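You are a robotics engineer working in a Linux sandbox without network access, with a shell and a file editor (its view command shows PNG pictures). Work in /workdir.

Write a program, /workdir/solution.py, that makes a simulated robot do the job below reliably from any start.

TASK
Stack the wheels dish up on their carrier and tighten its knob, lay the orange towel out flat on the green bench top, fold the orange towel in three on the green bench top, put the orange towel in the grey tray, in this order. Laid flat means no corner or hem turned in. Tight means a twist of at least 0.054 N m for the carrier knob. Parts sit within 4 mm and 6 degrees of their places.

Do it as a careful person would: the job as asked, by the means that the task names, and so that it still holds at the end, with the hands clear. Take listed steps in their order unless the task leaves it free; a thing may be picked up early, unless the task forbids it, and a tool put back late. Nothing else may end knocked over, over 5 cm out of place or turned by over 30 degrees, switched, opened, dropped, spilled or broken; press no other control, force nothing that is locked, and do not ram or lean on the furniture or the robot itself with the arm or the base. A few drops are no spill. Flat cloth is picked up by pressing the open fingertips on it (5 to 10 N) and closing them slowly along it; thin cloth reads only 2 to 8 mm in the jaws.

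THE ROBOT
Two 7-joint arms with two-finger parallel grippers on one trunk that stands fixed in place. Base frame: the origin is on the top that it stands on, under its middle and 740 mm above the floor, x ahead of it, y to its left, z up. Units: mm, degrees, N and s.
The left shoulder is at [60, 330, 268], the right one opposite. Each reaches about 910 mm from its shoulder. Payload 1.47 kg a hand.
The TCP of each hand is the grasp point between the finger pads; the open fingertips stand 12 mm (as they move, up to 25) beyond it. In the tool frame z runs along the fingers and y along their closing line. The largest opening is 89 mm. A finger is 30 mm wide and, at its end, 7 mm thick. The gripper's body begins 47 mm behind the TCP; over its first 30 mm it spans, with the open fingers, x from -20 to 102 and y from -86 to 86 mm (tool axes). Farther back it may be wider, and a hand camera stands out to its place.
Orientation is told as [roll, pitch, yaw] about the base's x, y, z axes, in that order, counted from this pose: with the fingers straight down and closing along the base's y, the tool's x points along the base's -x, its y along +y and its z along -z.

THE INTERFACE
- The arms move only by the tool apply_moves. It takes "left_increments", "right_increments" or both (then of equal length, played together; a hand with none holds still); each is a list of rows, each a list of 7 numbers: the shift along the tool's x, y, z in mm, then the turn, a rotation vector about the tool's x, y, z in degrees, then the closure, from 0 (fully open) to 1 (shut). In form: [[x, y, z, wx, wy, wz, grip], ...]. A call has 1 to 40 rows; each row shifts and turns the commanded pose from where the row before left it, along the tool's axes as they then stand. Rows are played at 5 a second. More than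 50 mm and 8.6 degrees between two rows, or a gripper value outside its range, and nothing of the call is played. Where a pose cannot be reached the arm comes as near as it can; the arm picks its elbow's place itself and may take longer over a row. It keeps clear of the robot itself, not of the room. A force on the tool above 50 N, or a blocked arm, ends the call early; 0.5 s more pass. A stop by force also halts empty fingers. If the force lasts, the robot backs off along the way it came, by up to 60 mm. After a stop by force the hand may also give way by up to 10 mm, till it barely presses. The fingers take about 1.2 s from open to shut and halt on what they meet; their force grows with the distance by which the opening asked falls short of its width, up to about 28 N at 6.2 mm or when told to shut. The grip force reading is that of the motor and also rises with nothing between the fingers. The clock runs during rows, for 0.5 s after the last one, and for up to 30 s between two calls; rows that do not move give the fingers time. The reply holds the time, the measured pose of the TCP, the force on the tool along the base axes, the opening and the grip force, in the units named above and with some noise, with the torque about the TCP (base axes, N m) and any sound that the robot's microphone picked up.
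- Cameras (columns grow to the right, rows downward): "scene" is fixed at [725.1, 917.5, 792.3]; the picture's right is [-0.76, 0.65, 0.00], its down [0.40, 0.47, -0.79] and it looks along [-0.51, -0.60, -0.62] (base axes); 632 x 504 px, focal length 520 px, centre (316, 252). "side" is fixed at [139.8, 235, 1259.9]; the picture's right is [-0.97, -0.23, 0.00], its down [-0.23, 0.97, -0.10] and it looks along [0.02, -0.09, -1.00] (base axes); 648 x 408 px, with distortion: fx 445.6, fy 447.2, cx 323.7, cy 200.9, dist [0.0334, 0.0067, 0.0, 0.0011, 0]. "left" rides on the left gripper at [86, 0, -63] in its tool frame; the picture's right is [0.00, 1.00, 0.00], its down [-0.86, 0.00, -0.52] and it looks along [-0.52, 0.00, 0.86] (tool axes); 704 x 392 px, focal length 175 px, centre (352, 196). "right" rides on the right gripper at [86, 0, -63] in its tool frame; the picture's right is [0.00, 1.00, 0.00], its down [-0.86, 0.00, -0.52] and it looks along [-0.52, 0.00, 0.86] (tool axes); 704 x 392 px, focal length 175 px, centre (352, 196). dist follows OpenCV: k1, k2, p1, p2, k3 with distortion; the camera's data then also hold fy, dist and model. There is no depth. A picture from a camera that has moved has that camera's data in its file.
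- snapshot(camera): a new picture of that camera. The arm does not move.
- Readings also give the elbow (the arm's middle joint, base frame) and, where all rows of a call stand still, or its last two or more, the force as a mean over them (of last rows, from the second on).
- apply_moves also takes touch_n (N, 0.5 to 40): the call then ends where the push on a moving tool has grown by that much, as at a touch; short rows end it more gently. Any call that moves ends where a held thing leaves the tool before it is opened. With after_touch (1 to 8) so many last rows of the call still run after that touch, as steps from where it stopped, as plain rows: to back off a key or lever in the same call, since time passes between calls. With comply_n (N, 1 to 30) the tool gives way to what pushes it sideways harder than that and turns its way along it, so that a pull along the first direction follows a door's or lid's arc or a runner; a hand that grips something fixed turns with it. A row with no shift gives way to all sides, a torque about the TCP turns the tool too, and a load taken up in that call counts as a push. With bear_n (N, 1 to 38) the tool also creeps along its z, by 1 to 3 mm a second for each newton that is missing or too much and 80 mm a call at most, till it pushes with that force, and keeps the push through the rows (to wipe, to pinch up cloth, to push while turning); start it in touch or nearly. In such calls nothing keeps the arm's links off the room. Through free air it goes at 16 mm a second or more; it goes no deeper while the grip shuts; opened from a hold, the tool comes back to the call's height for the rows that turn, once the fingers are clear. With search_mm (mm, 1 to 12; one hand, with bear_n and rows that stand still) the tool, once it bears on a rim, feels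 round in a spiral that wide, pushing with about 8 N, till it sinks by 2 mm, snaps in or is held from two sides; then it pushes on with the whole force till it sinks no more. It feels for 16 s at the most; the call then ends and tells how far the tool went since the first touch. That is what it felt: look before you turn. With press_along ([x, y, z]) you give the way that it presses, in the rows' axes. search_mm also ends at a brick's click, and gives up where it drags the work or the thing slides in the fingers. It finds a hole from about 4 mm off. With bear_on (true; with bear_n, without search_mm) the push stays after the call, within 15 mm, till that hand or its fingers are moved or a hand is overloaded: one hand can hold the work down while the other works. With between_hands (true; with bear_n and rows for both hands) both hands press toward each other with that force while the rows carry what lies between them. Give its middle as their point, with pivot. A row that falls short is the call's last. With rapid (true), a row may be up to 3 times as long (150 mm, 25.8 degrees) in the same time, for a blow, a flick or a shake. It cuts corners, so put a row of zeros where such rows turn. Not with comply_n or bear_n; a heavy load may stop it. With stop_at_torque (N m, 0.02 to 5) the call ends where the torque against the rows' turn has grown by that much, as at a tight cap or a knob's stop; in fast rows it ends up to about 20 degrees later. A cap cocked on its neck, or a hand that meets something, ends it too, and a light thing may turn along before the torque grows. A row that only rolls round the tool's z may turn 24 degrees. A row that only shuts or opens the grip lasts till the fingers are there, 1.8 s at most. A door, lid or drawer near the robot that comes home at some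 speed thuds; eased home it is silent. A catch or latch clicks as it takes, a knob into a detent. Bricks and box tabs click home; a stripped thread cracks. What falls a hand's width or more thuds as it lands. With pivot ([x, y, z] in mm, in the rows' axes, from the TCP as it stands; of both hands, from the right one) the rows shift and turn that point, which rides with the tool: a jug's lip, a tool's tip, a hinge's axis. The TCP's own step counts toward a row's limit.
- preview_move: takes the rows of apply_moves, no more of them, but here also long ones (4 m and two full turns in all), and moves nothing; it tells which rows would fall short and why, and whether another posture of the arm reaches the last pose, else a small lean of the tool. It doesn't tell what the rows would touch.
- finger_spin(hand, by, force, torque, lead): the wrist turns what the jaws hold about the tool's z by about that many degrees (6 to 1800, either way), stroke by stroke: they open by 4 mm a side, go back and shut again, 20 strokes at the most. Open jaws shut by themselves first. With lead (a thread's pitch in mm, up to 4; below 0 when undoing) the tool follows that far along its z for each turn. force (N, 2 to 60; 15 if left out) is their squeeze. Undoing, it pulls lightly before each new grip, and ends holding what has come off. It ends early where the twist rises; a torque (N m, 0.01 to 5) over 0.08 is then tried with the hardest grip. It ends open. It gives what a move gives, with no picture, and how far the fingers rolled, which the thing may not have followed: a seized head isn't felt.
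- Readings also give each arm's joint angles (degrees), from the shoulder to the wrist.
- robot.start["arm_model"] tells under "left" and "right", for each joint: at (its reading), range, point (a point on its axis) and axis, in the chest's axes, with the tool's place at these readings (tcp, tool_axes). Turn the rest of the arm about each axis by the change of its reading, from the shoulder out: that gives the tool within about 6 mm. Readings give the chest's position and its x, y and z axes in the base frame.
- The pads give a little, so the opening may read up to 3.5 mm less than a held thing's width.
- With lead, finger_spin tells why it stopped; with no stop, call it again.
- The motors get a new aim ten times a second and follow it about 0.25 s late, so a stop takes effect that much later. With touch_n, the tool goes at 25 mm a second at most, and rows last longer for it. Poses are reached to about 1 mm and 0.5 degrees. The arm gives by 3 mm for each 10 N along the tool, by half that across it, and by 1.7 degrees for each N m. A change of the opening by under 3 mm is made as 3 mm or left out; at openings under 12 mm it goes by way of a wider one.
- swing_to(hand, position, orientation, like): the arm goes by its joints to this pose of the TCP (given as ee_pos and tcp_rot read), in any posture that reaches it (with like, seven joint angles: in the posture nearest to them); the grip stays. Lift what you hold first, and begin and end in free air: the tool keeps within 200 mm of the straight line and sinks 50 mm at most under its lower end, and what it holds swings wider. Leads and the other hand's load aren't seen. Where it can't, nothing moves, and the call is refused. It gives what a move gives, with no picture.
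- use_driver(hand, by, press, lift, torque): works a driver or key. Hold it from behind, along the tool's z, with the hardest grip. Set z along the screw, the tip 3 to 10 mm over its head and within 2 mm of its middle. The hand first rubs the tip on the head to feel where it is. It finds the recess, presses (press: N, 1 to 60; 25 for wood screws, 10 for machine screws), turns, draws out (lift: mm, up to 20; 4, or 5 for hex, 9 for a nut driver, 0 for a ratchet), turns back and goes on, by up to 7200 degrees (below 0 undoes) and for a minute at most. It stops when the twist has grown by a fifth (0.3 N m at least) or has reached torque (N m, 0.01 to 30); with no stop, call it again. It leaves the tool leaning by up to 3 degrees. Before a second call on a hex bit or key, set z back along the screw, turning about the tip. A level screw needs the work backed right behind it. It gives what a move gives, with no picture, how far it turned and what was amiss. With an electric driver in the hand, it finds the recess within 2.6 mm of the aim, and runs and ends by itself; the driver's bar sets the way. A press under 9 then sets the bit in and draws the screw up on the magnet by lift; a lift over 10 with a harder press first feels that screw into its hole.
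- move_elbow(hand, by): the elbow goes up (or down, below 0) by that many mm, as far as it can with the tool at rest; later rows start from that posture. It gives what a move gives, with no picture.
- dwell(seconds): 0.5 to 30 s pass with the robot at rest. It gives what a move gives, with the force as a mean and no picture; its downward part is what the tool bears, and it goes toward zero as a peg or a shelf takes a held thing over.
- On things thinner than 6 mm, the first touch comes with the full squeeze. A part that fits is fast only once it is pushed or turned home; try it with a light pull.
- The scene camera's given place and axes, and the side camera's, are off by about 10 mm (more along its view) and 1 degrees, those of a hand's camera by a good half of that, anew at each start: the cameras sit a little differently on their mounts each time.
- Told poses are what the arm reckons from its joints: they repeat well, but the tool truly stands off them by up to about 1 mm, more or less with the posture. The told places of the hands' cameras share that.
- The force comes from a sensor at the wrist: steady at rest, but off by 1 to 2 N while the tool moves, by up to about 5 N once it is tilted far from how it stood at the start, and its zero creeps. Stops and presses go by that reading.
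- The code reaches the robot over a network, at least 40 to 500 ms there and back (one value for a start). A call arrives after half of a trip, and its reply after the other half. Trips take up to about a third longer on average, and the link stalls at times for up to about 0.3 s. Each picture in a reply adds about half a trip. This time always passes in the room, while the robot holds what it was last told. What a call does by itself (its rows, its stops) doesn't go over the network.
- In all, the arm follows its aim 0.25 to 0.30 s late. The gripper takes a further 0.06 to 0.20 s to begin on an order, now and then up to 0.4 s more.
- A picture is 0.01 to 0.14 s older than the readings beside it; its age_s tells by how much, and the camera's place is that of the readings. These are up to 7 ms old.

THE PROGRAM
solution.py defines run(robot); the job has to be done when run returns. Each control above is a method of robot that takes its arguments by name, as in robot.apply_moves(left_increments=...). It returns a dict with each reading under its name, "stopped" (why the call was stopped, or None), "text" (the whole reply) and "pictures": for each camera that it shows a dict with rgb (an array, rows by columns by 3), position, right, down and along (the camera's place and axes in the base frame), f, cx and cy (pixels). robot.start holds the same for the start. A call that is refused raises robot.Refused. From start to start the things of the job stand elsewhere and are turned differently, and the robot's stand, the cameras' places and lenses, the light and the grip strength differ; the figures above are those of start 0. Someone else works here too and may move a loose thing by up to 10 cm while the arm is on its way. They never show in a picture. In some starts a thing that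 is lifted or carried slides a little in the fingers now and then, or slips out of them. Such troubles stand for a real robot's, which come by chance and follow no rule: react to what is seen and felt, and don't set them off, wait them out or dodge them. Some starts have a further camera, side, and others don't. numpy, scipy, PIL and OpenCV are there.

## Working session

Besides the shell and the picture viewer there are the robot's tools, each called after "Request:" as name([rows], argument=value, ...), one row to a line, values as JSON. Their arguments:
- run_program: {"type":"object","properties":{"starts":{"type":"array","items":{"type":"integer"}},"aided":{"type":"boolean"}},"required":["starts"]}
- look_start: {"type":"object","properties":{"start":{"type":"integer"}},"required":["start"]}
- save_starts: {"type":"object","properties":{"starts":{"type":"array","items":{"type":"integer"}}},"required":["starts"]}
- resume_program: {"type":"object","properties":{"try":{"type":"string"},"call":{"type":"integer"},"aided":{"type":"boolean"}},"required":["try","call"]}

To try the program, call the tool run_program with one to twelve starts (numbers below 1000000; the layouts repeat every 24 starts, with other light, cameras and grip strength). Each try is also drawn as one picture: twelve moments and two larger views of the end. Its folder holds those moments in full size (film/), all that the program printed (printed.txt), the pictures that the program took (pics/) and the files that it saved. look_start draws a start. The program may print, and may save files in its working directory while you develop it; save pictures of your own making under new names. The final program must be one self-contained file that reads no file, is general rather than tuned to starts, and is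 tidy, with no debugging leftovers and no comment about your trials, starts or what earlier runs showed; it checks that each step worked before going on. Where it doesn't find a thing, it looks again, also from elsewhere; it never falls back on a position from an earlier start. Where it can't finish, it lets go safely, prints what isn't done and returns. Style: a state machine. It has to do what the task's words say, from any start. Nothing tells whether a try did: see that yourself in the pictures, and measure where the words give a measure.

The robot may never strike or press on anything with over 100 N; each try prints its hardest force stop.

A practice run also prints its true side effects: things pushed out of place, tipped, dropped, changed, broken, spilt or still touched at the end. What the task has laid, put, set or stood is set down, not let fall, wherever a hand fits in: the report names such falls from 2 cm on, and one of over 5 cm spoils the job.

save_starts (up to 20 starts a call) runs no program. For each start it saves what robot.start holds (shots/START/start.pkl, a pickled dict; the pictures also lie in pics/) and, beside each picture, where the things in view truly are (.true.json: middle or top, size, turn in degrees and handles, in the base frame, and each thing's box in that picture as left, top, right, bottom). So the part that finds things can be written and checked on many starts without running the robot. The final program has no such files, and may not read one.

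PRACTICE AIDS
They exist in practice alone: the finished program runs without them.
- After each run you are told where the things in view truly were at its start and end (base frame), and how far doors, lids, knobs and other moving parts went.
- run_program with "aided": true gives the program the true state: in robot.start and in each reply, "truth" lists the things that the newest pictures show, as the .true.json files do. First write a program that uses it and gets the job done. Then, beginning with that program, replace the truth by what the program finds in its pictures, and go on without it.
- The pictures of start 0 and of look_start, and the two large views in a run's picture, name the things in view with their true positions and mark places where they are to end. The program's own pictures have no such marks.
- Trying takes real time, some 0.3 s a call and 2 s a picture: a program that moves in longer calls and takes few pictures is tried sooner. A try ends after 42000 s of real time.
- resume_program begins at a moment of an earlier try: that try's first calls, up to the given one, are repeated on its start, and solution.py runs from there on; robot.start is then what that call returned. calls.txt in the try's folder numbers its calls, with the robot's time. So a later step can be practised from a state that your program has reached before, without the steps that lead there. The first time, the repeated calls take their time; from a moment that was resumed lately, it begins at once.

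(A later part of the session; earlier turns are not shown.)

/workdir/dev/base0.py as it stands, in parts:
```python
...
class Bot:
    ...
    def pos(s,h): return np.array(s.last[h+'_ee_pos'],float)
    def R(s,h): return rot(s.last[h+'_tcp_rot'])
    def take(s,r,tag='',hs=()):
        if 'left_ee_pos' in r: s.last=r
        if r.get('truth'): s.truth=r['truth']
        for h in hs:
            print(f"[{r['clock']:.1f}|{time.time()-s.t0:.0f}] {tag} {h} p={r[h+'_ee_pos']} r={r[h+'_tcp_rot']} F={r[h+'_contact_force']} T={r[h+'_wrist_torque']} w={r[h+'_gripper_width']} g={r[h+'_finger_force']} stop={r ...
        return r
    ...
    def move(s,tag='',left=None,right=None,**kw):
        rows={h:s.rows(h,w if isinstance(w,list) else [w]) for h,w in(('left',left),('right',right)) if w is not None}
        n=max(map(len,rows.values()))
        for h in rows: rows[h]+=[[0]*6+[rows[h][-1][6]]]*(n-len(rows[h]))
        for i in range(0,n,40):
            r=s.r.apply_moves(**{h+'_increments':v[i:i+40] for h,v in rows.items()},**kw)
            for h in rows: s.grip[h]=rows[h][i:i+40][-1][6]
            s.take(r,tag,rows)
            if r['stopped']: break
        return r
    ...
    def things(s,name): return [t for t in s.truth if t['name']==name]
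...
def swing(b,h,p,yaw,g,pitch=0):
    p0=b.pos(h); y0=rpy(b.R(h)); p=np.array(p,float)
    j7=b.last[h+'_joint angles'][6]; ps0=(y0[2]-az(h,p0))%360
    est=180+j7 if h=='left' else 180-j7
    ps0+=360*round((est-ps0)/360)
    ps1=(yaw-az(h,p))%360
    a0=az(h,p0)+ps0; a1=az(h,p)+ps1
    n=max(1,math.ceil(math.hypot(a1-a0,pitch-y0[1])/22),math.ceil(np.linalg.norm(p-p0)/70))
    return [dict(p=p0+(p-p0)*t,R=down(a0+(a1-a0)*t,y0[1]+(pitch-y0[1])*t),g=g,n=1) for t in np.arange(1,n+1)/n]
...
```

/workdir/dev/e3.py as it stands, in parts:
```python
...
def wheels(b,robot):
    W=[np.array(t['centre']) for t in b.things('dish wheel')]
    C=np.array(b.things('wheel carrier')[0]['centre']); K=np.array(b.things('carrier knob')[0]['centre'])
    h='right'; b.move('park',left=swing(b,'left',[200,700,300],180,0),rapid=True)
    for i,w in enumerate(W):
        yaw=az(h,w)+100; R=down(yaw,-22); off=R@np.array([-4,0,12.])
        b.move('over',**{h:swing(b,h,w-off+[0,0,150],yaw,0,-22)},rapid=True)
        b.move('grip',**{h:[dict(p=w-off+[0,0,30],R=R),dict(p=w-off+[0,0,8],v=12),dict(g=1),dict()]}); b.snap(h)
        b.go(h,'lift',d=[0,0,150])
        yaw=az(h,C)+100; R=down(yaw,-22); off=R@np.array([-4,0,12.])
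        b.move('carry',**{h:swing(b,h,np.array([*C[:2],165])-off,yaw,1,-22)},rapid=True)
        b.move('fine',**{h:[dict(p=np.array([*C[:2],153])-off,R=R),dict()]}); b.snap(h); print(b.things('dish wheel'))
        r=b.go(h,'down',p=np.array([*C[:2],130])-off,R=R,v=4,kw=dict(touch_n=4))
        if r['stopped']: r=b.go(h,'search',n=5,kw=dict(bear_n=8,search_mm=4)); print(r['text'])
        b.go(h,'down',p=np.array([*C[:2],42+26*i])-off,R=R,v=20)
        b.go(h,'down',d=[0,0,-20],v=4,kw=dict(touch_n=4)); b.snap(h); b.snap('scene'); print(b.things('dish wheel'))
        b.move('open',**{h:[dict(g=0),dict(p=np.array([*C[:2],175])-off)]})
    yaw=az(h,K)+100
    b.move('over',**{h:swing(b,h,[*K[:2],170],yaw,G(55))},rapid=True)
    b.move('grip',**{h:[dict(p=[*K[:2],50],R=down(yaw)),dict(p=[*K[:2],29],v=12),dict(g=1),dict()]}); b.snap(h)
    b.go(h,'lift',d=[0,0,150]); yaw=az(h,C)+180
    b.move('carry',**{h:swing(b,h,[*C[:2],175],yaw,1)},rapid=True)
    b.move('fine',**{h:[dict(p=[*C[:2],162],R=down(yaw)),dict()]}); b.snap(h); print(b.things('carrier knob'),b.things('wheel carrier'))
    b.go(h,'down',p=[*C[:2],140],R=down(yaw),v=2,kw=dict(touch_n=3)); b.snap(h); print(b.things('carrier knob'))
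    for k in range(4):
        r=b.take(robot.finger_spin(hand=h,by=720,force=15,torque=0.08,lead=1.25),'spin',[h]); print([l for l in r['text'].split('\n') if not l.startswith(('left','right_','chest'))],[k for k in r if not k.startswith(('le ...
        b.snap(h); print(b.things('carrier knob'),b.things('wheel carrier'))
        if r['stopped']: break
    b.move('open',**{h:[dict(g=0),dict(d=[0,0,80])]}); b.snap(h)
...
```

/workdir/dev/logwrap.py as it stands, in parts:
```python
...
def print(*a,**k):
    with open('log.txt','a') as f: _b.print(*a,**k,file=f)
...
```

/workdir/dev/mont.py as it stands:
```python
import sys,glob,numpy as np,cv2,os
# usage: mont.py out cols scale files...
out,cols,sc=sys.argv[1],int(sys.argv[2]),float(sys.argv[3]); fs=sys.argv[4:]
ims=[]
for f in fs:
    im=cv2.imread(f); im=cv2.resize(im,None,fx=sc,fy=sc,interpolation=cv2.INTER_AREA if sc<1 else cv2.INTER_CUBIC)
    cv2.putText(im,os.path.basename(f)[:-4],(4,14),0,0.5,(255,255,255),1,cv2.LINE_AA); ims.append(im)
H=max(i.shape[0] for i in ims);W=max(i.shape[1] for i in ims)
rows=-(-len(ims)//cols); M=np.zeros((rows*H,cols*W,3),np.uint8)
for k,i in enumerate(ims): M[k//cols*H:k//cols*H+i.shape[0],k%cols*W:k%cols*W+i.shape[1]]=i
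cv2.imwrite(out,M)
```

View /workdir/tmp/a.png

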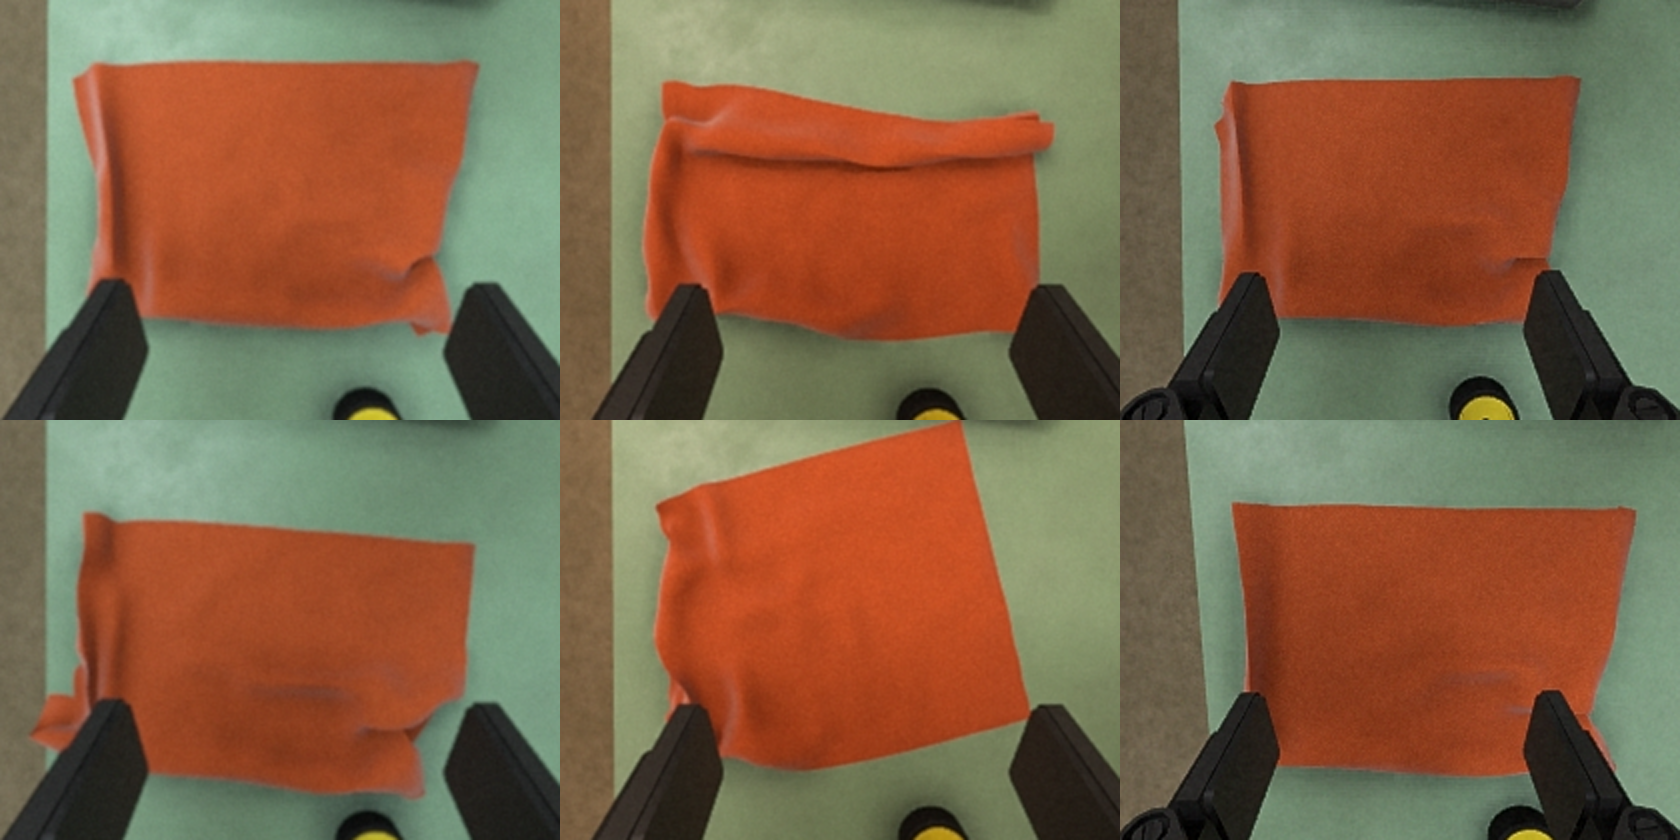

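```bash
cd /workdir; mkdir -p src; cat > src/a_core.py <<'EOF'
"""Stack the wheels on their carrier and tighten its knob, then lay the towel out flat, fold it
in three and put it in the tray.

Units are mm, degrees and N, in the base frame. A pose is [x, y, z, heading, lean_x, lean_y]: the
TCP, the compass direction of the hand's camera side, and how far the wrist leans along x and y.
"""
import math
from collections import Counter, namedtuple
from enum import Enum, auto

import cv2
import numpy as np
from scipy.optimize import least_squares
from scipy.spatial.transform import Rotation

# The robot.
HANDS = ("left", "right")
OTHER = {"left": "right", "right": "left"}
SIDE = {"left": 1.0, "right": -1.0}
SHOULDER = {"left": np.array([60.0, 330.0, 268.0]), "right": np.array([60.0, -330.0, 268.0])}
UPPER_ARM, FOREARM, WRIST_OFFSET, HAND_LENGTH = 297.7, 351.2, 76.0, 247.0
WRIST_SPAN = (142.0, 638.0)  # least and greatest distance from the shoulder to the wrist
ROLL_LIMIT = 168.0
ELBOW_BACK_LIMIT = -112.0  # there is a wall behind the robot
OPEN = 88.9

# The things.
WHEEL_COUNT, WHEEL_RADIUS, WHEEL_HEIGHT = 4, 28.0, 26.0
HUB_RADIUS, HUB_HEIGHT = 22.5, 25.5
KNOB_RADIUS, KNOB_HEIGHT, THREAD_PITCH = 15.0, 18.0, 1.25
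FOOT_RADIUS, FOOT_HEIGHT, ROD_TOP = 45.0, 14.0, 127.0
STACK_TOP = FOOT_HEIGHT + WHEEL_COUNT * WHEEL_HEIGHT
TOWEL_LENGTH, TOWEL_WIDTH = 320.0, 255.0
TRAY_LENGTH, TRAY_WIDTH, TRAY_HEIGHT, TRAY_FLOOR = 330.0, 200.0, 25.0, 4.0


class Setback(Exception):
    """A step went wrong in a way that is worth another attempt."""


# ---------------------------------------------------------------------------------- geometry

def wrap(angle, period=360.0):
    return (angle + period / 2) % period - period / 2


def length(vector):
    return np.linalg.norm(vector, axis=-1)


def unit(vector):
    return vector / np.maximum(length(vector), 1e-9)[..., None]


def compass(angle):
    return np.stack([np.cos(np.radians(angle)), np.sin(np.radians(angle))], axis=-1)


def bearing(vector):
    return np.degrees(np.arctan2(vector[..., 1], vector[..., 0]))


def azimuth(hand, point):
    return bearing(point[..., :2] - SHOULDER[hand][:2])


def at_height(point, z):
    return np.array([point[0], point[1], z], float)


def shifted(pose, shift):
    """The pose moved by an (x, y) or (x, y, z) shift."""
    moved = np.array(pose, float)
    moved[..., :len(shift)] += shift
    return moved


def raised(pose, by):
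    return shifted(pose, (0.0, 0.0, by))


def axes_of(pose):
    """The tool's axes, as columns, for one pose or an array of them."""
    flat = np.reshape(pose, (-1, 6))
    cos, sin = compass(flat[:, 3]).T
    zero = np.zeros(len(flat))
    upright = np.stack([cos, sin, zero, sin, -cos, zero, zero, zero, zero - 1], -1).reshape(-1, 3, 3)
    lean = Rotation.from_rotvec(np.stack([-flat[:, 5], flat[:, 4], zero], -1), degrees=True)
    return (lean.as_matrix() @ upright).reshape(np.shape(pose)[:-1] + (3, 3))


def pose_of(position, axes):
    up = -axes[:, 2]
    lean = unit(up[:2]) * math.degrees(math.atan2(length(up[:2]), up[2]))
    side = Rotation.from_rotvec([lean[1], -lean[0], 0.0], degrees=True).apply(axes[:, 0])
    return np.array([*position, bearing(side), *lean])


def pose_holding(point, offset, heading, lean=(0.0, 0.0)):
    """The pose(s) at which the tool-frame point `offset` lies at `point`."""
    shape = np.broadcast_shapes(np.shape(point)[:-1], np.shape(heading), np.shape(lean)[:-1])
    pose = np.zeros(shape + (6,))
    pose[..., 3], pose[..., 4:] = heading, lean
    pose[..., :3] = point - point_on(pose, offset)
    return pose


def point_on(pose, offset):
    """Where the tool-frame point `offset` lies at this pose."""
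    return pose[..., :3] + (axes_of(pose) @ np.asarray(offset, float)[..., None])[..., 0]


def offset_of(pose, point):
    return axes_of(pose).T @ (point - pose[:3])


def tip_length(opening):
    """How far the fingertips stand beyond the TCP; they swing out on 55 mm links."""
    return math.sqrt(55.0 ** 2 - (opening / 2 - 9.0) ** 2) - 30.0


def resampled(path, count):
    """`count` evenly numbered points along a sequence of poses or points."""
    path = np.asarray(path, float)
    where = np.linspace(0, len(path) - 1, count)
    return np.stack([np.interp(where, np.arange(len(path)), column) for column in path.T], -1)


# --------------------------------------------------------------------------- room for the arms

class Block(namedtuple("Block", "centre radius top half angle", defaults=((0.0, 0.0), 0.0))):
    """An upright obstacle: a rectangle with the given half sides, grown by a radius."""

    def gap(self, points):
        """Distance in plan from the points to the outline, negative inside."""
        along = compass(self.angle)
        x, y = points[..., 0] - self.centre[0], points[..., 1] - self.centre[1]
        u = np.abs(x * along[0] + y * along[1]) - self.half[0]
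        v = np.abs(y * along[0] - x * along[1]) - self.half[1]
        return corner_distance(u, v) - self.radius

    def distance(self, points):
        return corner_distance(self.gap(points), points[..., 2] - self.top)


def corner_distance(u, v):
    return np.hypot(np.maximum(u, 0), np.maximum(v, 0)) + np.minimum(np.maximum(u, v), 0)


TRUNK = [Block((0.0, 0.0), 26.0, 1500.0), Block((0.0, 0.0), 48.0, 100.0),
         Block((-12.0, 0.0), 4.0, 130.0, (78.0, 26.0))]
PEDESTALS = [Block(SHOULDER[hand][:2], radius, top) for hand in HANDS
             for radius, top in ((50.0, 320.0), (64.0, 12.0))]


def hand_balls(opening):
    """Balls [x, y, z, radius] in the tool frame that cover the hand and its camera."""
    y, z = opening / 2, tip_length(opening)
    balls = [(86, 0, -63, 24), (58, 0, -88, 16), (-42, 0, -95, 26),
             (0, 0, -145, 48), (0, 0, -200, 48), (0, 0, -250, 50)]
    for s in (-1, 1):
        balls += [(8, s * (y + 4), z - 7, 7), (-8, s * (y + 4), z - 7, 7), (0, s * (y + 7), z - 30, 15),
                  (0, s * (y + 20), z - 58, 22), (0, s * 25, -85, 38)]
    return np.array(balls, float)


def posture(hand, pose, axes):
    """Wrist and elbow of the elbow-up posture, and the mm of reach that it has to spare."""
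    shoulder, tool_z = SHOULDER[hand], axes[..., 2]
    heel = pose[..., :3] - HAND_LENGTH * tool_z
    outward = unit((heel - shoulder) * [1, 1, 0])
    wrist = heel - WRIST_OFFSET * unit(outward - (outward * tool_z).sum(-1, keepdims=True) * tool_z)
    span, ahead = length(wrist - shoulder), ((wrist - shoulder) * outward).sum(-1)
    bend = np.arccos(np.clip((UPPER_ARM ** 2 + span ** 2 - FOREARM ** 2) / (2 * UPPER_ARM * span), -1, 1))
    rise = (np.arctan2(wrist[..., 2] - shoulder[2], ahead) + bend)[..., None]
    elbow = shoulder + UPPER_ARM * (np.cos(rise) * outward + np.sin(rise) * [0, 0, 1])
    spare = np.minimum.reduce([span - WRIST_SPAN[0], WRIST_SPAN[1] - span, ahead - 110.0,
                               elbow[..., 0] - ELBOW_BACK_LIMIT])
    return wrist, elbow, spare


class Body:
    """One arm as a set of balls, at a pose or an array of poses."""

    def __init__(self, hand, pose, opening):
        self.hand, self.pose = hand, pose
        axes, balls = axes_of(pose), hand_balls(opening)
        wrist, elbow, self.spare = posture(hand, pose, axes)
        links = [wrist + t * (elbow - wrist) for t in (0.0, 0.25, 0.5, 0.75, 1.0)]
        links += [elbow + t * (SHOULDER[hand] - elbow) for t in (0.3, 0.6, 1.0)]
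        self.in_hand = len(balls)
        self.centres = np.concatenate([pose[..., None, :3] + balls[:, :3] @ np.swapaxes(axes, -1, -2),
                                       np.stack(links, -2)], -2)
        self.radii = np.concatenate([balls[:, 3], [58, 58, 58, 62, 68, 62, 62, 90]])

    def room(self, blocks):
        """The least margin at each pose: of reach, of wrist roll and to the obstacles."""
        count = self.in_hand
        hand, radii = self.centres[..., :count, :], self.radii[:count]
        heel = hand[..., 5, :]
        margins = [self.spare, ROLL_LIMIT - np.abs(self.pose[..., 3] - azimuth(self.hand, heel)),
                   hand[..., 0, 2] - radii[0], (hand[..., 0] - radii).min(-1) - ELBOW_BACK_LIMIT + 50.0,
                   (length(hand - SHOULDER[self.hand]) - radii).min(-1) - self.radii[-1]]
        margins += [(block.distance(self.centres) - self.radii).min(-1) for block in TRUNK]
        margins += [(block.distance(hand) - radii).min(-1) for block in PEDESTALS + list(blocks)]
        return np.minimum.reduce(margins)

    def gap_to(self, other):
        apart = length(self.centres[..., :, None, :] - other.centres[..., None, :, :])
        return (apart - self.radii[:, None] - other.radii).min((-1, -2))


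def easy_lean(hand, points, offset, most=(50.0, 35.0)):
    """The least lean, toward the shoulder or away from it, that brings the points within easy reach."""
    points = np.asarray(points, float)
    amounts = np.arange(-most[0], most[1] + 1.0, 2.5)
    toward = azimuth(hand, points)[..., None]
    poses = pose_holding(points[..., None, :], offset, toward, compass(toward) * amounts[:, None])
    spare = posture(hand, poses, axes_of(poses))[2]
    best = np.argmax(np.minimum(spare, 22.0) - 0.05 * np.abs(amounts), axis=-1)
    return compass(toward[..., 0]) * amounts[best][..., None]


def arc(hand, start, goal, bulge):
    """Poses from start to goal that go round the shoulder rather than past it."""
    def polar(pose):
        angle = azimuth(hand, pose)
        return [angle, length(pose[:2] - SHOULDER[hand][:2]), pose[2], pose[3],
                pose[4:] @ compass(angle), pose[4:] @ compass(angle + 90)]

    count = 2 + int(max(length(goal[:3] - start[:3]) / 55.0, length(goal[3:] - start[3:]) / 20.0, bulge / 20.0))
    angle, reach, z, heading, out, across = resampled([polar(start), polar(goal)], count).T
    reach = reach + bulge * np.sin(np.linspace(0, math.pi, count))
    lean = compass(angle) * out[:, None] + compass(angle + 90) * across[:, None]
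    return np.column_stack([SHOULDER[hand][:2] + compass(angle) * reach[:, None], z, heading, lean])


def routes(hand, start, goal):
    """Ways from start to goal, the shortest first."""
    for level in (0.0, 125.0, 205.0, 280.0):
        if 0.0 < level <= min(start[2], goal[2]):
            continue
        first, last = (raised(pose, max(0.0, level - pose[2])) for pose in (start, goal))
        climb = resampled([start, first], 1 + math.ceil((first[2] - start[2]) / 55.0))
        sink = resampled([last, goal], 1 + math.ceil((last[2] - goal[2]) / 55.0))
        for bulge in (0.0, 80.0, -80.0, -200.0):
            yield np.concatenate([climb[:-1], arc(hand, first, last, bulge), sink[1:]])


# ------------------------------------------------------------------------------------ motion

class Arms:
    """Moves the two arms by poses in the base frame and keeps their latest readings."""

    def __init__(self, robot):
        self.robot, self.reading = robot, robot.start
        self.aim = {hand: self.pose(hand) for hand in HANDS}
        self.opening = {hand: self.width(hand) for hand in HANDS}

    def pose(self, hand):
        turn = Rotation.from_euler("xyz", self.reading[hand + "_tcp_rot"], degrees=True)
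        pose = pose_of(self.reading[hand + "_ee_pos"], turn.as_matrix() * [-1, 1, -1])
        by_joint = azimuth(hand, pose) + SIDE[hand] * self.reading[hand + "_joint angles"][6]
        pose[3] = by_joint + wrap(pose[3] - by_joint)
        return pose

    def width(self, hand):
        return float(np.clip(self.reading[hand + "_gripper_width"], 0.0, OPEN))

    def force(self, hand):
        return np.array(self.reading.get(hand + "_mean force", self.reading[hand + "_contact_force"]))

    def body(self, hand):
        return Body(hand, self.aim[hand], self.width(hand))

    def note(self, reply, hands=()):
        """Take in a reply. A hand that was stopped or fell short goes on from where it is."""
        self.reading = reply
        for hand in hands:
            pose = self.pose(hand)
            if reply["stopped"] or length(pose - self.aim[hand]) > 8.0:
                self.aim[hand] = pose
        return reply["stopped"]

    def rest(self, seconds):
        self.note(self.robot.dwell(seconds=seconds))

    def follow(self, paths, opening=None, step=40.0, turn=8.0, **options):
        """Lead each hand through its poses, in step with the other. Returns why it stopped, or None.

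        `opening` and `step` (mm a row) are one value, or one for each pose.
        """
        count = len(next(iter(paths.values())))
        steps = np.broadcast_to(step, count)
        tracks = {hand: [np.append(self.aim[hand], self.opening[hand])] for hand in paths}
        for index in range(count):
            goals = {hand: np.append(path[index], self.opening[hand] if opening is None
                                     else np.broadcast_to(opening, count)[index]) for hand, path in paths.items()}
            changes = [goals[hand] - tracks[hand][-1] for hand in paths]
            rows = max(max(length(c[:3]) / steps[index], length(c[3:6]) / turn) for c in changes)
            for hand, track in tracks.items():
                track.extend(resampled([track[-1], goals[hand]], max(1, math.ceil(rows - 1e-6)) + 1)[1:])
        tracks = {hand: np.array(track) for hand, track in tracks.items()}
        for first in range(0, len(next(iter(tracks.values()))) - 1, 40):
            pieces = {hand: track[first:first + 41] for hand, track in tracks.items()}
            rows = {hand + "_increments": self.rows(piece) for hand, piece in pieces.items()}
            reply = self.robot.apply_moves(**rows, **options)
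            for hand, piece in pieces.items():
                self.aim[hand], self.opening[hand] = piece[-1, :6], piece[-1, 6]
            if self.note(reply, paths):
                return reply["stopped"]
        return None

    @staticmethod
    def rows(track):
        axes = axes_of(track[:, :6])
        into_tool = np.swapaxes(axes[:-1], 1, 2)
        shifts = (into_tool @ np.diff(track[:, :3], axis=0)[..., None])[..., 0]
        turns = Rotation.from_matrix(into_tool @ axes[1:]).as_rotvec(degrees=True)
        closures = np.clip(1.0 - track[1:, 6] / OPEN, 0.0, 1.0)
        return np.column_stack([shifts, turns, closures]).round(4).tolist()

    def move(self, hand, *poses, **how):
        return self.follow({hand: poses}, **how)

    def grip(self, hand, opening):
        return self.move(hand, self.aim[hand], opening=opening)

    def settle(self, hand, pose):
        """Go to a nearby pose in free air and work off what the arm lacks of it."""
        self.move(hand, pose, pose, step=15.0)
        for _ in range(2):
            lack = pose - self.pose(hand)
            if length(lack[:2]) < 0.4 and length(lack[4:]) < 0.6:
                break
            self.move(hand, *[self.aim[hand] + 0.8 * lack] * 2)

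    def route(self, hand, goal, blocks, opening, other):
        """The first way to the goal with room to spare, else the roomiest: (margin, poses)."""
        best = (-math.inf, None)
        for path in routes(hand, self.aim[hand], goal):
            body = Body(hand, resampled(path, 2 * len(path) - 1), opening)
            room = np.minimum(body.room(blocks), body.gap_to(other))
            margin = room.min() - min(room[0] - 2.0, room[-1] - 2.0, 12.0)
            if margin > best[0]:
                best = (margin, path)
            if margin >= 0.0:
                break
        return best

    def travel(self, goals, blocks, opening=None, laden=False):
        """Bring one hand or both through free air to their goals."""
        wide = {hand: max(self.width(hand), opening or 0.0) for hand in HANDS}
        now = {hand: self.body(hand) for hand in HANDS}
        then = {hand: Body(hand, goals[hand], wide[hand]) if hand in goals else now[hand] for hand in HANDS}

        def way(hand, bodies):
            return self.route(hand, goals[hand], blocks, wide[hand], bodies[OTHER[hand]])

        late = {hand: way(hand, then) for hand in goals}
        count = max(len(path) for _, path in late.values())
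        stages = [{hand: resampled(path, count) for hand, (_, path) in late.items()}]
        margin = min(margin for margin, _ in late.values())
        if len(goals) == 2:
            gaps = Body("left", stages[0]["left"], wide["left"]).gap_to(Body("right", stages[0]["right"], wide["right"]))
            if gaps.min() < min(gaps[0], gaps[-1], 40.0) - 2.0 or margin < 0.0:
                early = {hand: way(hand, now) for hand in HANDS}
                lead = max(HANDS, key=lambda hand: min(early[hand][0], late[OTHER[hand]][0]))
                margin = min(early[lead][0], late[OTHER[lead]][0])
                stages = [{lead: early[lead][1]}, {OTHER[lead]: late[OTHER[lead]][1]}]
        if margin < -20.0:
            raise Setback("there is no clear way for the arm")
        pace = dict(step=45.0) if laden else dict(step=70.0, turn=23.0, rapid=True)
        for stage in stages:
            stopped = self.follow({hand: path[1:] for hand, path in stage.items()}, opening, **pace)
            if stopped:
                raise Setback(stopped)
        for hand, goal in goals.items():
            if length(self.pose(hand) - goal) > 8.0:
                raise Setback(f"the {hand} arm fell short of its goal")
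EOF
cat > dev/devlib.py <<'EOF'
import sys,glob,json,os,pickle,numpy as np,cv2
np.set_printoptions(precision=1,suppress=True,linewidth=200)
def load():
    import types
    m=types.ModuleType('sol'); sys.modules['sol']=m
    for f in sorted(glob.glob('/workdir/src/[a-z]_*.py')): exec(compile(open(f).read(),f,'exec'),m.__dict__)
    return m
def pic(f):
    d=json.load(open(f[:-4]+'.json')); d={k:(np.array(v) if isinstance(v,list) else v) for k,v in d.items()}; d['rgb']=cv2.imread(f)[:,:,::-1].copy(); return d
def calls(run): return [json.loads(l) for l in open(run+'/calls.json')]
def shots(run):
    """(file, camera, last reading, truth, call number) for each snapshot of a run"""
    fs=[f for f in sorted(glob.glob(run+'/pics/*.png'),key=lambda f:int(os.path.basename(f).split('_')[0])) if '/000_' not in f]; out=[];k=0
    for c in calls(run):
        if 'left_ee_pos' in c['r']: last=c['r']
        if c['name']=='snapshot' and k<len(fs):
            out.append((fs[k],c['kw']['camera'],last,c['r'].get('truth'),c['n'])); k+=1
    return out
def layout(s):
    th={}
    for f in glob.glob(f'/workdir/shots/{s}/pics/*.true.json'):
        for t in json.load(open(f))['things']:
            t.pop('box',None); th[json.dumps(t)]=t
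    return list(th.values())
def grid(ims,cols):
    H=max(i.shape[0] for i in ims);W=max(i.shape[1] for i in ims)
    M=np.zeros((-(-len(ims)//cols)*H,cols*W,3),np.uint8)
    for k,i in enumerate(ims): M[k//cols*H:k//cols*H+i.shape[0],k%cols*W:k%cols*W+i.shape[1]]=i
    return M
EOF
cat > tmp/ov.py <<'EOF'
import sys; sys.path.insert(0,'dev')
from devlib import *
S=load()
class R: pass
ims=[]
for run,idx in(('runs/004_start32',[0,1,2]),('runs/004_start13',[1])):
  sh=[s for s in shots(run) if s[1]=='scene']
  for i in idx:
    f,_,r,_,_=sh[i]; p=pic(f); im=p['rgb'][:,:,::-1].copy(); R.start=r; A=S.Arms(R)
    def pr(P):
        d=P-p['position']; z=d@p['along']; return (int(p['cx']+p['f']*(d@p['right'])/z),int(p['cy']+p['f']*(d@p['down'])/z)),p['f']/z
    for h in S.HANDS:
        b=A.body(h); print(A.pose(h),b.centres[-4],r[h+'_elbow'],b.room([]).round())
        for c,rad in zip(b.centres,b.radii): u,k=pr(c); cv2.circle(im,u,int(rad*k),(255,0,0),1)
    for P in([0,0,0],[0,0,400],[70,30,130],[70,-30,130],[-94,30,130],[48,0,0],[0,48,0],[0,-48,0]): cv2.circle(im,pr(np.array(P))[0],2,(0,0,255),-1)
    ims.append(im)
cv2.imwrite('tmp/a.png',grid(ims,2))
EOF
python3 tmp/ov.py
```

```text
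[287.3  -2.2 372.   89.9  19.5  -0. ] [ 83.1 305.2 563.8] [106.9, 326.0, 562.0] 31.0
[ 289.2 -166.9  373.1  -90.4   20.    -0.1] [   3.6 -359.2  558.8] [-12.0, -321.9, 557.0] 50.0
[477.5  -3.   28.5  90.1   0.2   0.1] [206.8 213.3 499.2] [117.9, 105.9, 454.8] 39.0
[ 478.7 -164.5   28.2  -89.6    0.3    0.3] [ 186.8 -279.6  532.6] [196.0, -302.9, 530.9] 57.0
[450.4 198.8 199.9  90.   -0.2  -0.3] [ 64.7 328.4 565.7] [37.0, 222.1, 545.0] 59.0
[340.2 -35.7 200.8 -89.8   0.   30.9] [ 116.5 -245.2  547.7] [138.9, -260.1, 546.0] 22.0
[201.7 699.4 299.6   0.2  -0.2  -0. ] [ 48.8 300.6 564. ] [35.1, 306.0, 564.1] 99.0
[471.   19.4  70.5 -38.8  17.4 -13.9] [ 224.8 -231.   495.2] [295.2, -344.2, 449.8] 72.0
```

View /workdir/tmp/a.png

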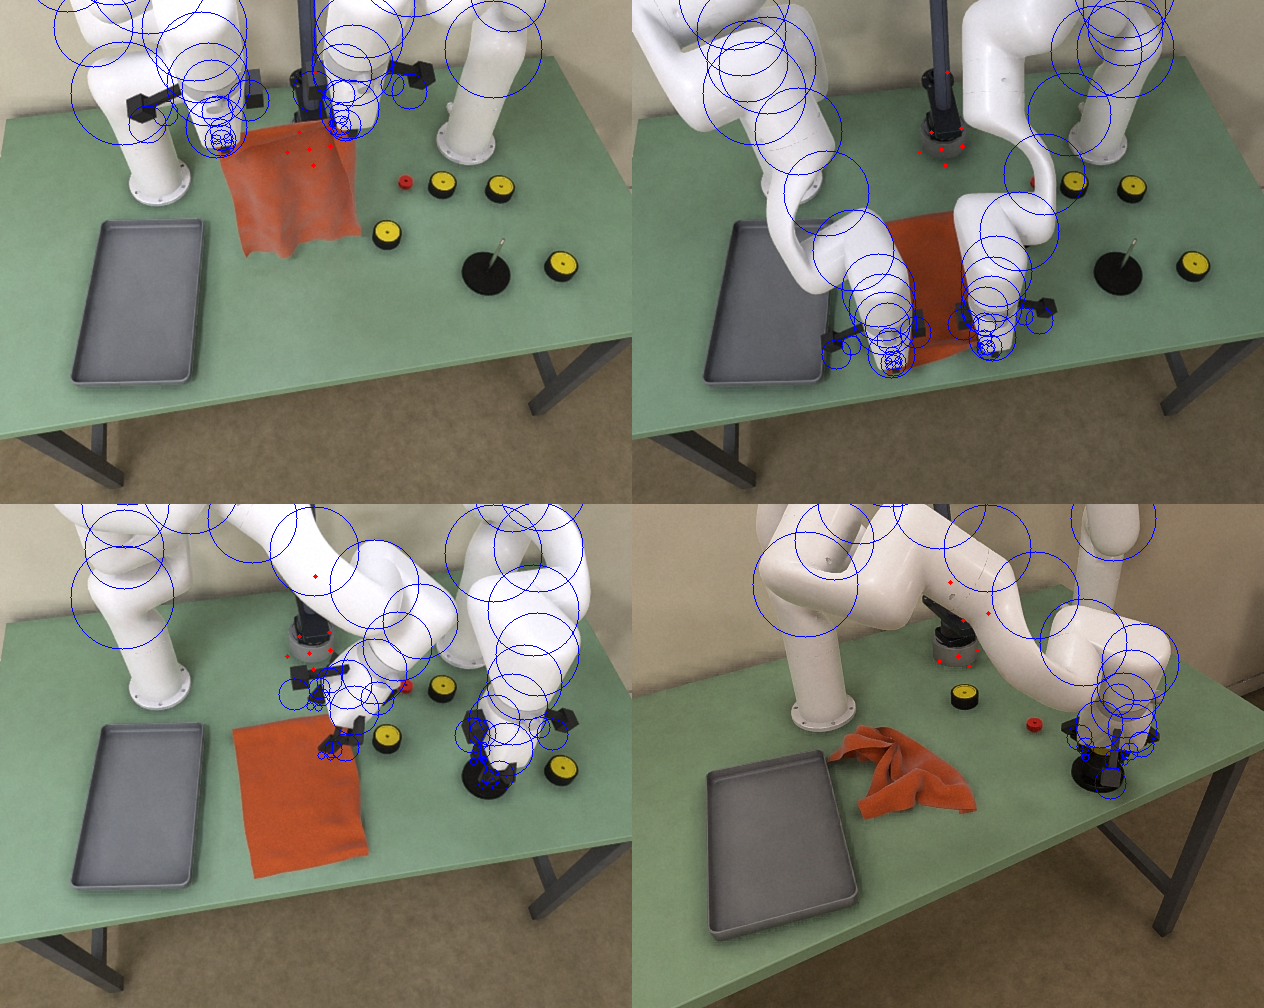

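```bash
cd /workdir; python3 - <<'EOF'
import re
s=open('src/a_core.py').read()
s=s.replace("(86, 0, -63, 24), (58, 0, -88, 16), (-42, 0, -95, 26),","(92, 0, -72, 28), (58, 0, -103, 18), (-48, 0, -105, 30),")
s=s.replace("""        links = [wrist + t * (elbow - wrist) for t in (0.0, 0.25, 0.5, 0.75, 1.0)]
""","""        links = [wrist + 60.0 * SIDE[hand] * np.cross([0, 0, 1], unit(wrist - SHOULDER[hand]))]
        links += [wrist + t * (elbow - wrist) for t in (0.0, 0.25, 0.5, 0.75, 1.0)]
""").replace("[58, 58, 58, 62, 68, 62, 62, 90]","[55, 58, 58, 58, 62, 68, 62, 62, 90]")
open('src/a_core.py','w').write(s)
EOF
cat > tmp/col.py <<'EOF'
import sys; sys.path.insert(0,'dev')
from devlib import *
from collections import defaultdict
D=defaultdict(list)
for s in range(20):
  for c in('left','right','scene'):
    f=f'shots/{s}/pics/000_{c}'; im=pickle.load(open(f'shots/{s}/start.pkl','rb'))['pictures'][c]['rgb'].astype(float)
    for t in json.load(open(f+'.true.json'))['things']:
        if 'box' not in t: continue
        l,tp,r,b=t['box']; x=im[max(tp,0):b+1,max(l,0):r+1].reshape(-1,3); R,G,B=x.T
        gr=(G>1.04*R)&(G>1.12*B)&(G>60)&(B>.5*G)
        m={'carrier knob':R>2*G,'orange towel':R>1.5*G,'dish wheel':(B<.5*G)&(G>60),'grey tray':~gr&(abs(R-B)<.25*G)&(G>40),'wheel carrier':~gr&(G<90)}[t['name']]
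        if m.sum()>15: D[t['name']].append(np.median(x[m],0))
        if gr.sum()>30: D['bench'].append(np.median(x[gr],0))
for k,v in D.items():
    v=np.array(v); R,G,B=v.T; q=lambda a:np.percentile(a,[0,3,50,97,100]).round(2).tolist()
    print(k,len(v),'\n  G',q(G),'R',q(R),'\n  G/R',q(G/R),'B/G',q(B/G),'hue',q((G-B)/(R-B+1e-3)))
EOF
python3 tmp/col.py; python3 dev/mont.py tmp/a.png 3 0.8 shots/{1,3,7,9,12,16}/pics/000_left.png
```

```text
wheel carrier 54 
  G [14.0, 17.0, 26.5, 64.87, 77.0] R [15.0, 17.77, 28.0, 66.64, 76.0] 
  G/R [0.78, 0.85, 0.95, 1.07, 1.13] B/G [0.69, 0.78, 0.9, 1.04, 1.07] hue [-1.0, 0.0, 0.67, 1.5, 2.0]
bench 396 
  G [79.0, 90.85, 124.0, 173.0, 199.0] R [63.0, 76.92, 104.0, 146.15, 177.0] 
  G/R [1.09, 1.11, 1.17, 1.27, 1.33] B/G [0.72, 0.74, 0.79, 0.87, 0.89] hue [-48.1, -18.02, 2.38, 16150.0, 31000.0]
dish wheel 188 
  G [134.0, 140.22, 170.0, 230.56, 254.0] R [140.0, 158.22, 191.5, 254.39, 255.0] 
  G/R [0.83, 0.84, 0.89, 0.96, 1.0] B/G [0.14, 0.16, 0.22, 0.39, 0.47] hue [0.8, 0.81, 0.86, 0.95, 0.99]
carrier knob 41 
  G [22.0, 23.8, 38.0, 64.0, 93.0] R [84.0, 102.6, 155.0, 218.4, 231.0] 
  G/R [0.17, 0.18, 0.24, 0.41, 0.47] B/G [0.67, 0.68, 0.8, 1.01, 1.02] hue [-0.01, -0.01, 0.06, 0.1, 0.14]
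orange towel 60 
  G [48.0, 57.08, 69.0, 98.23, 102.0] R [112.0, 123.62, 152.0, 208.69, 224.0] 
  G/R [0.41, 0.42, 0.46, 0.5, 0.51] B/G [0.48, 0.48, 0.56, 0.65, 0.69] hue [0.24, 0.24, 0.27, 0.3, 0.31]
grey tray 60 
  G [53.0, 54.77, 103.5, 144.69, 154.0] R [45.0, 50.62, 102.5, 145.46, 162.0] 
  G/R [0.94, 0.95, 1.0, 1.11, 1.2] B/G [0.77, 0.82, 0.97, 1.05, 1.06] hue [-1000.0, -1.35, 0.6, 1690.0, 9000.0]
```

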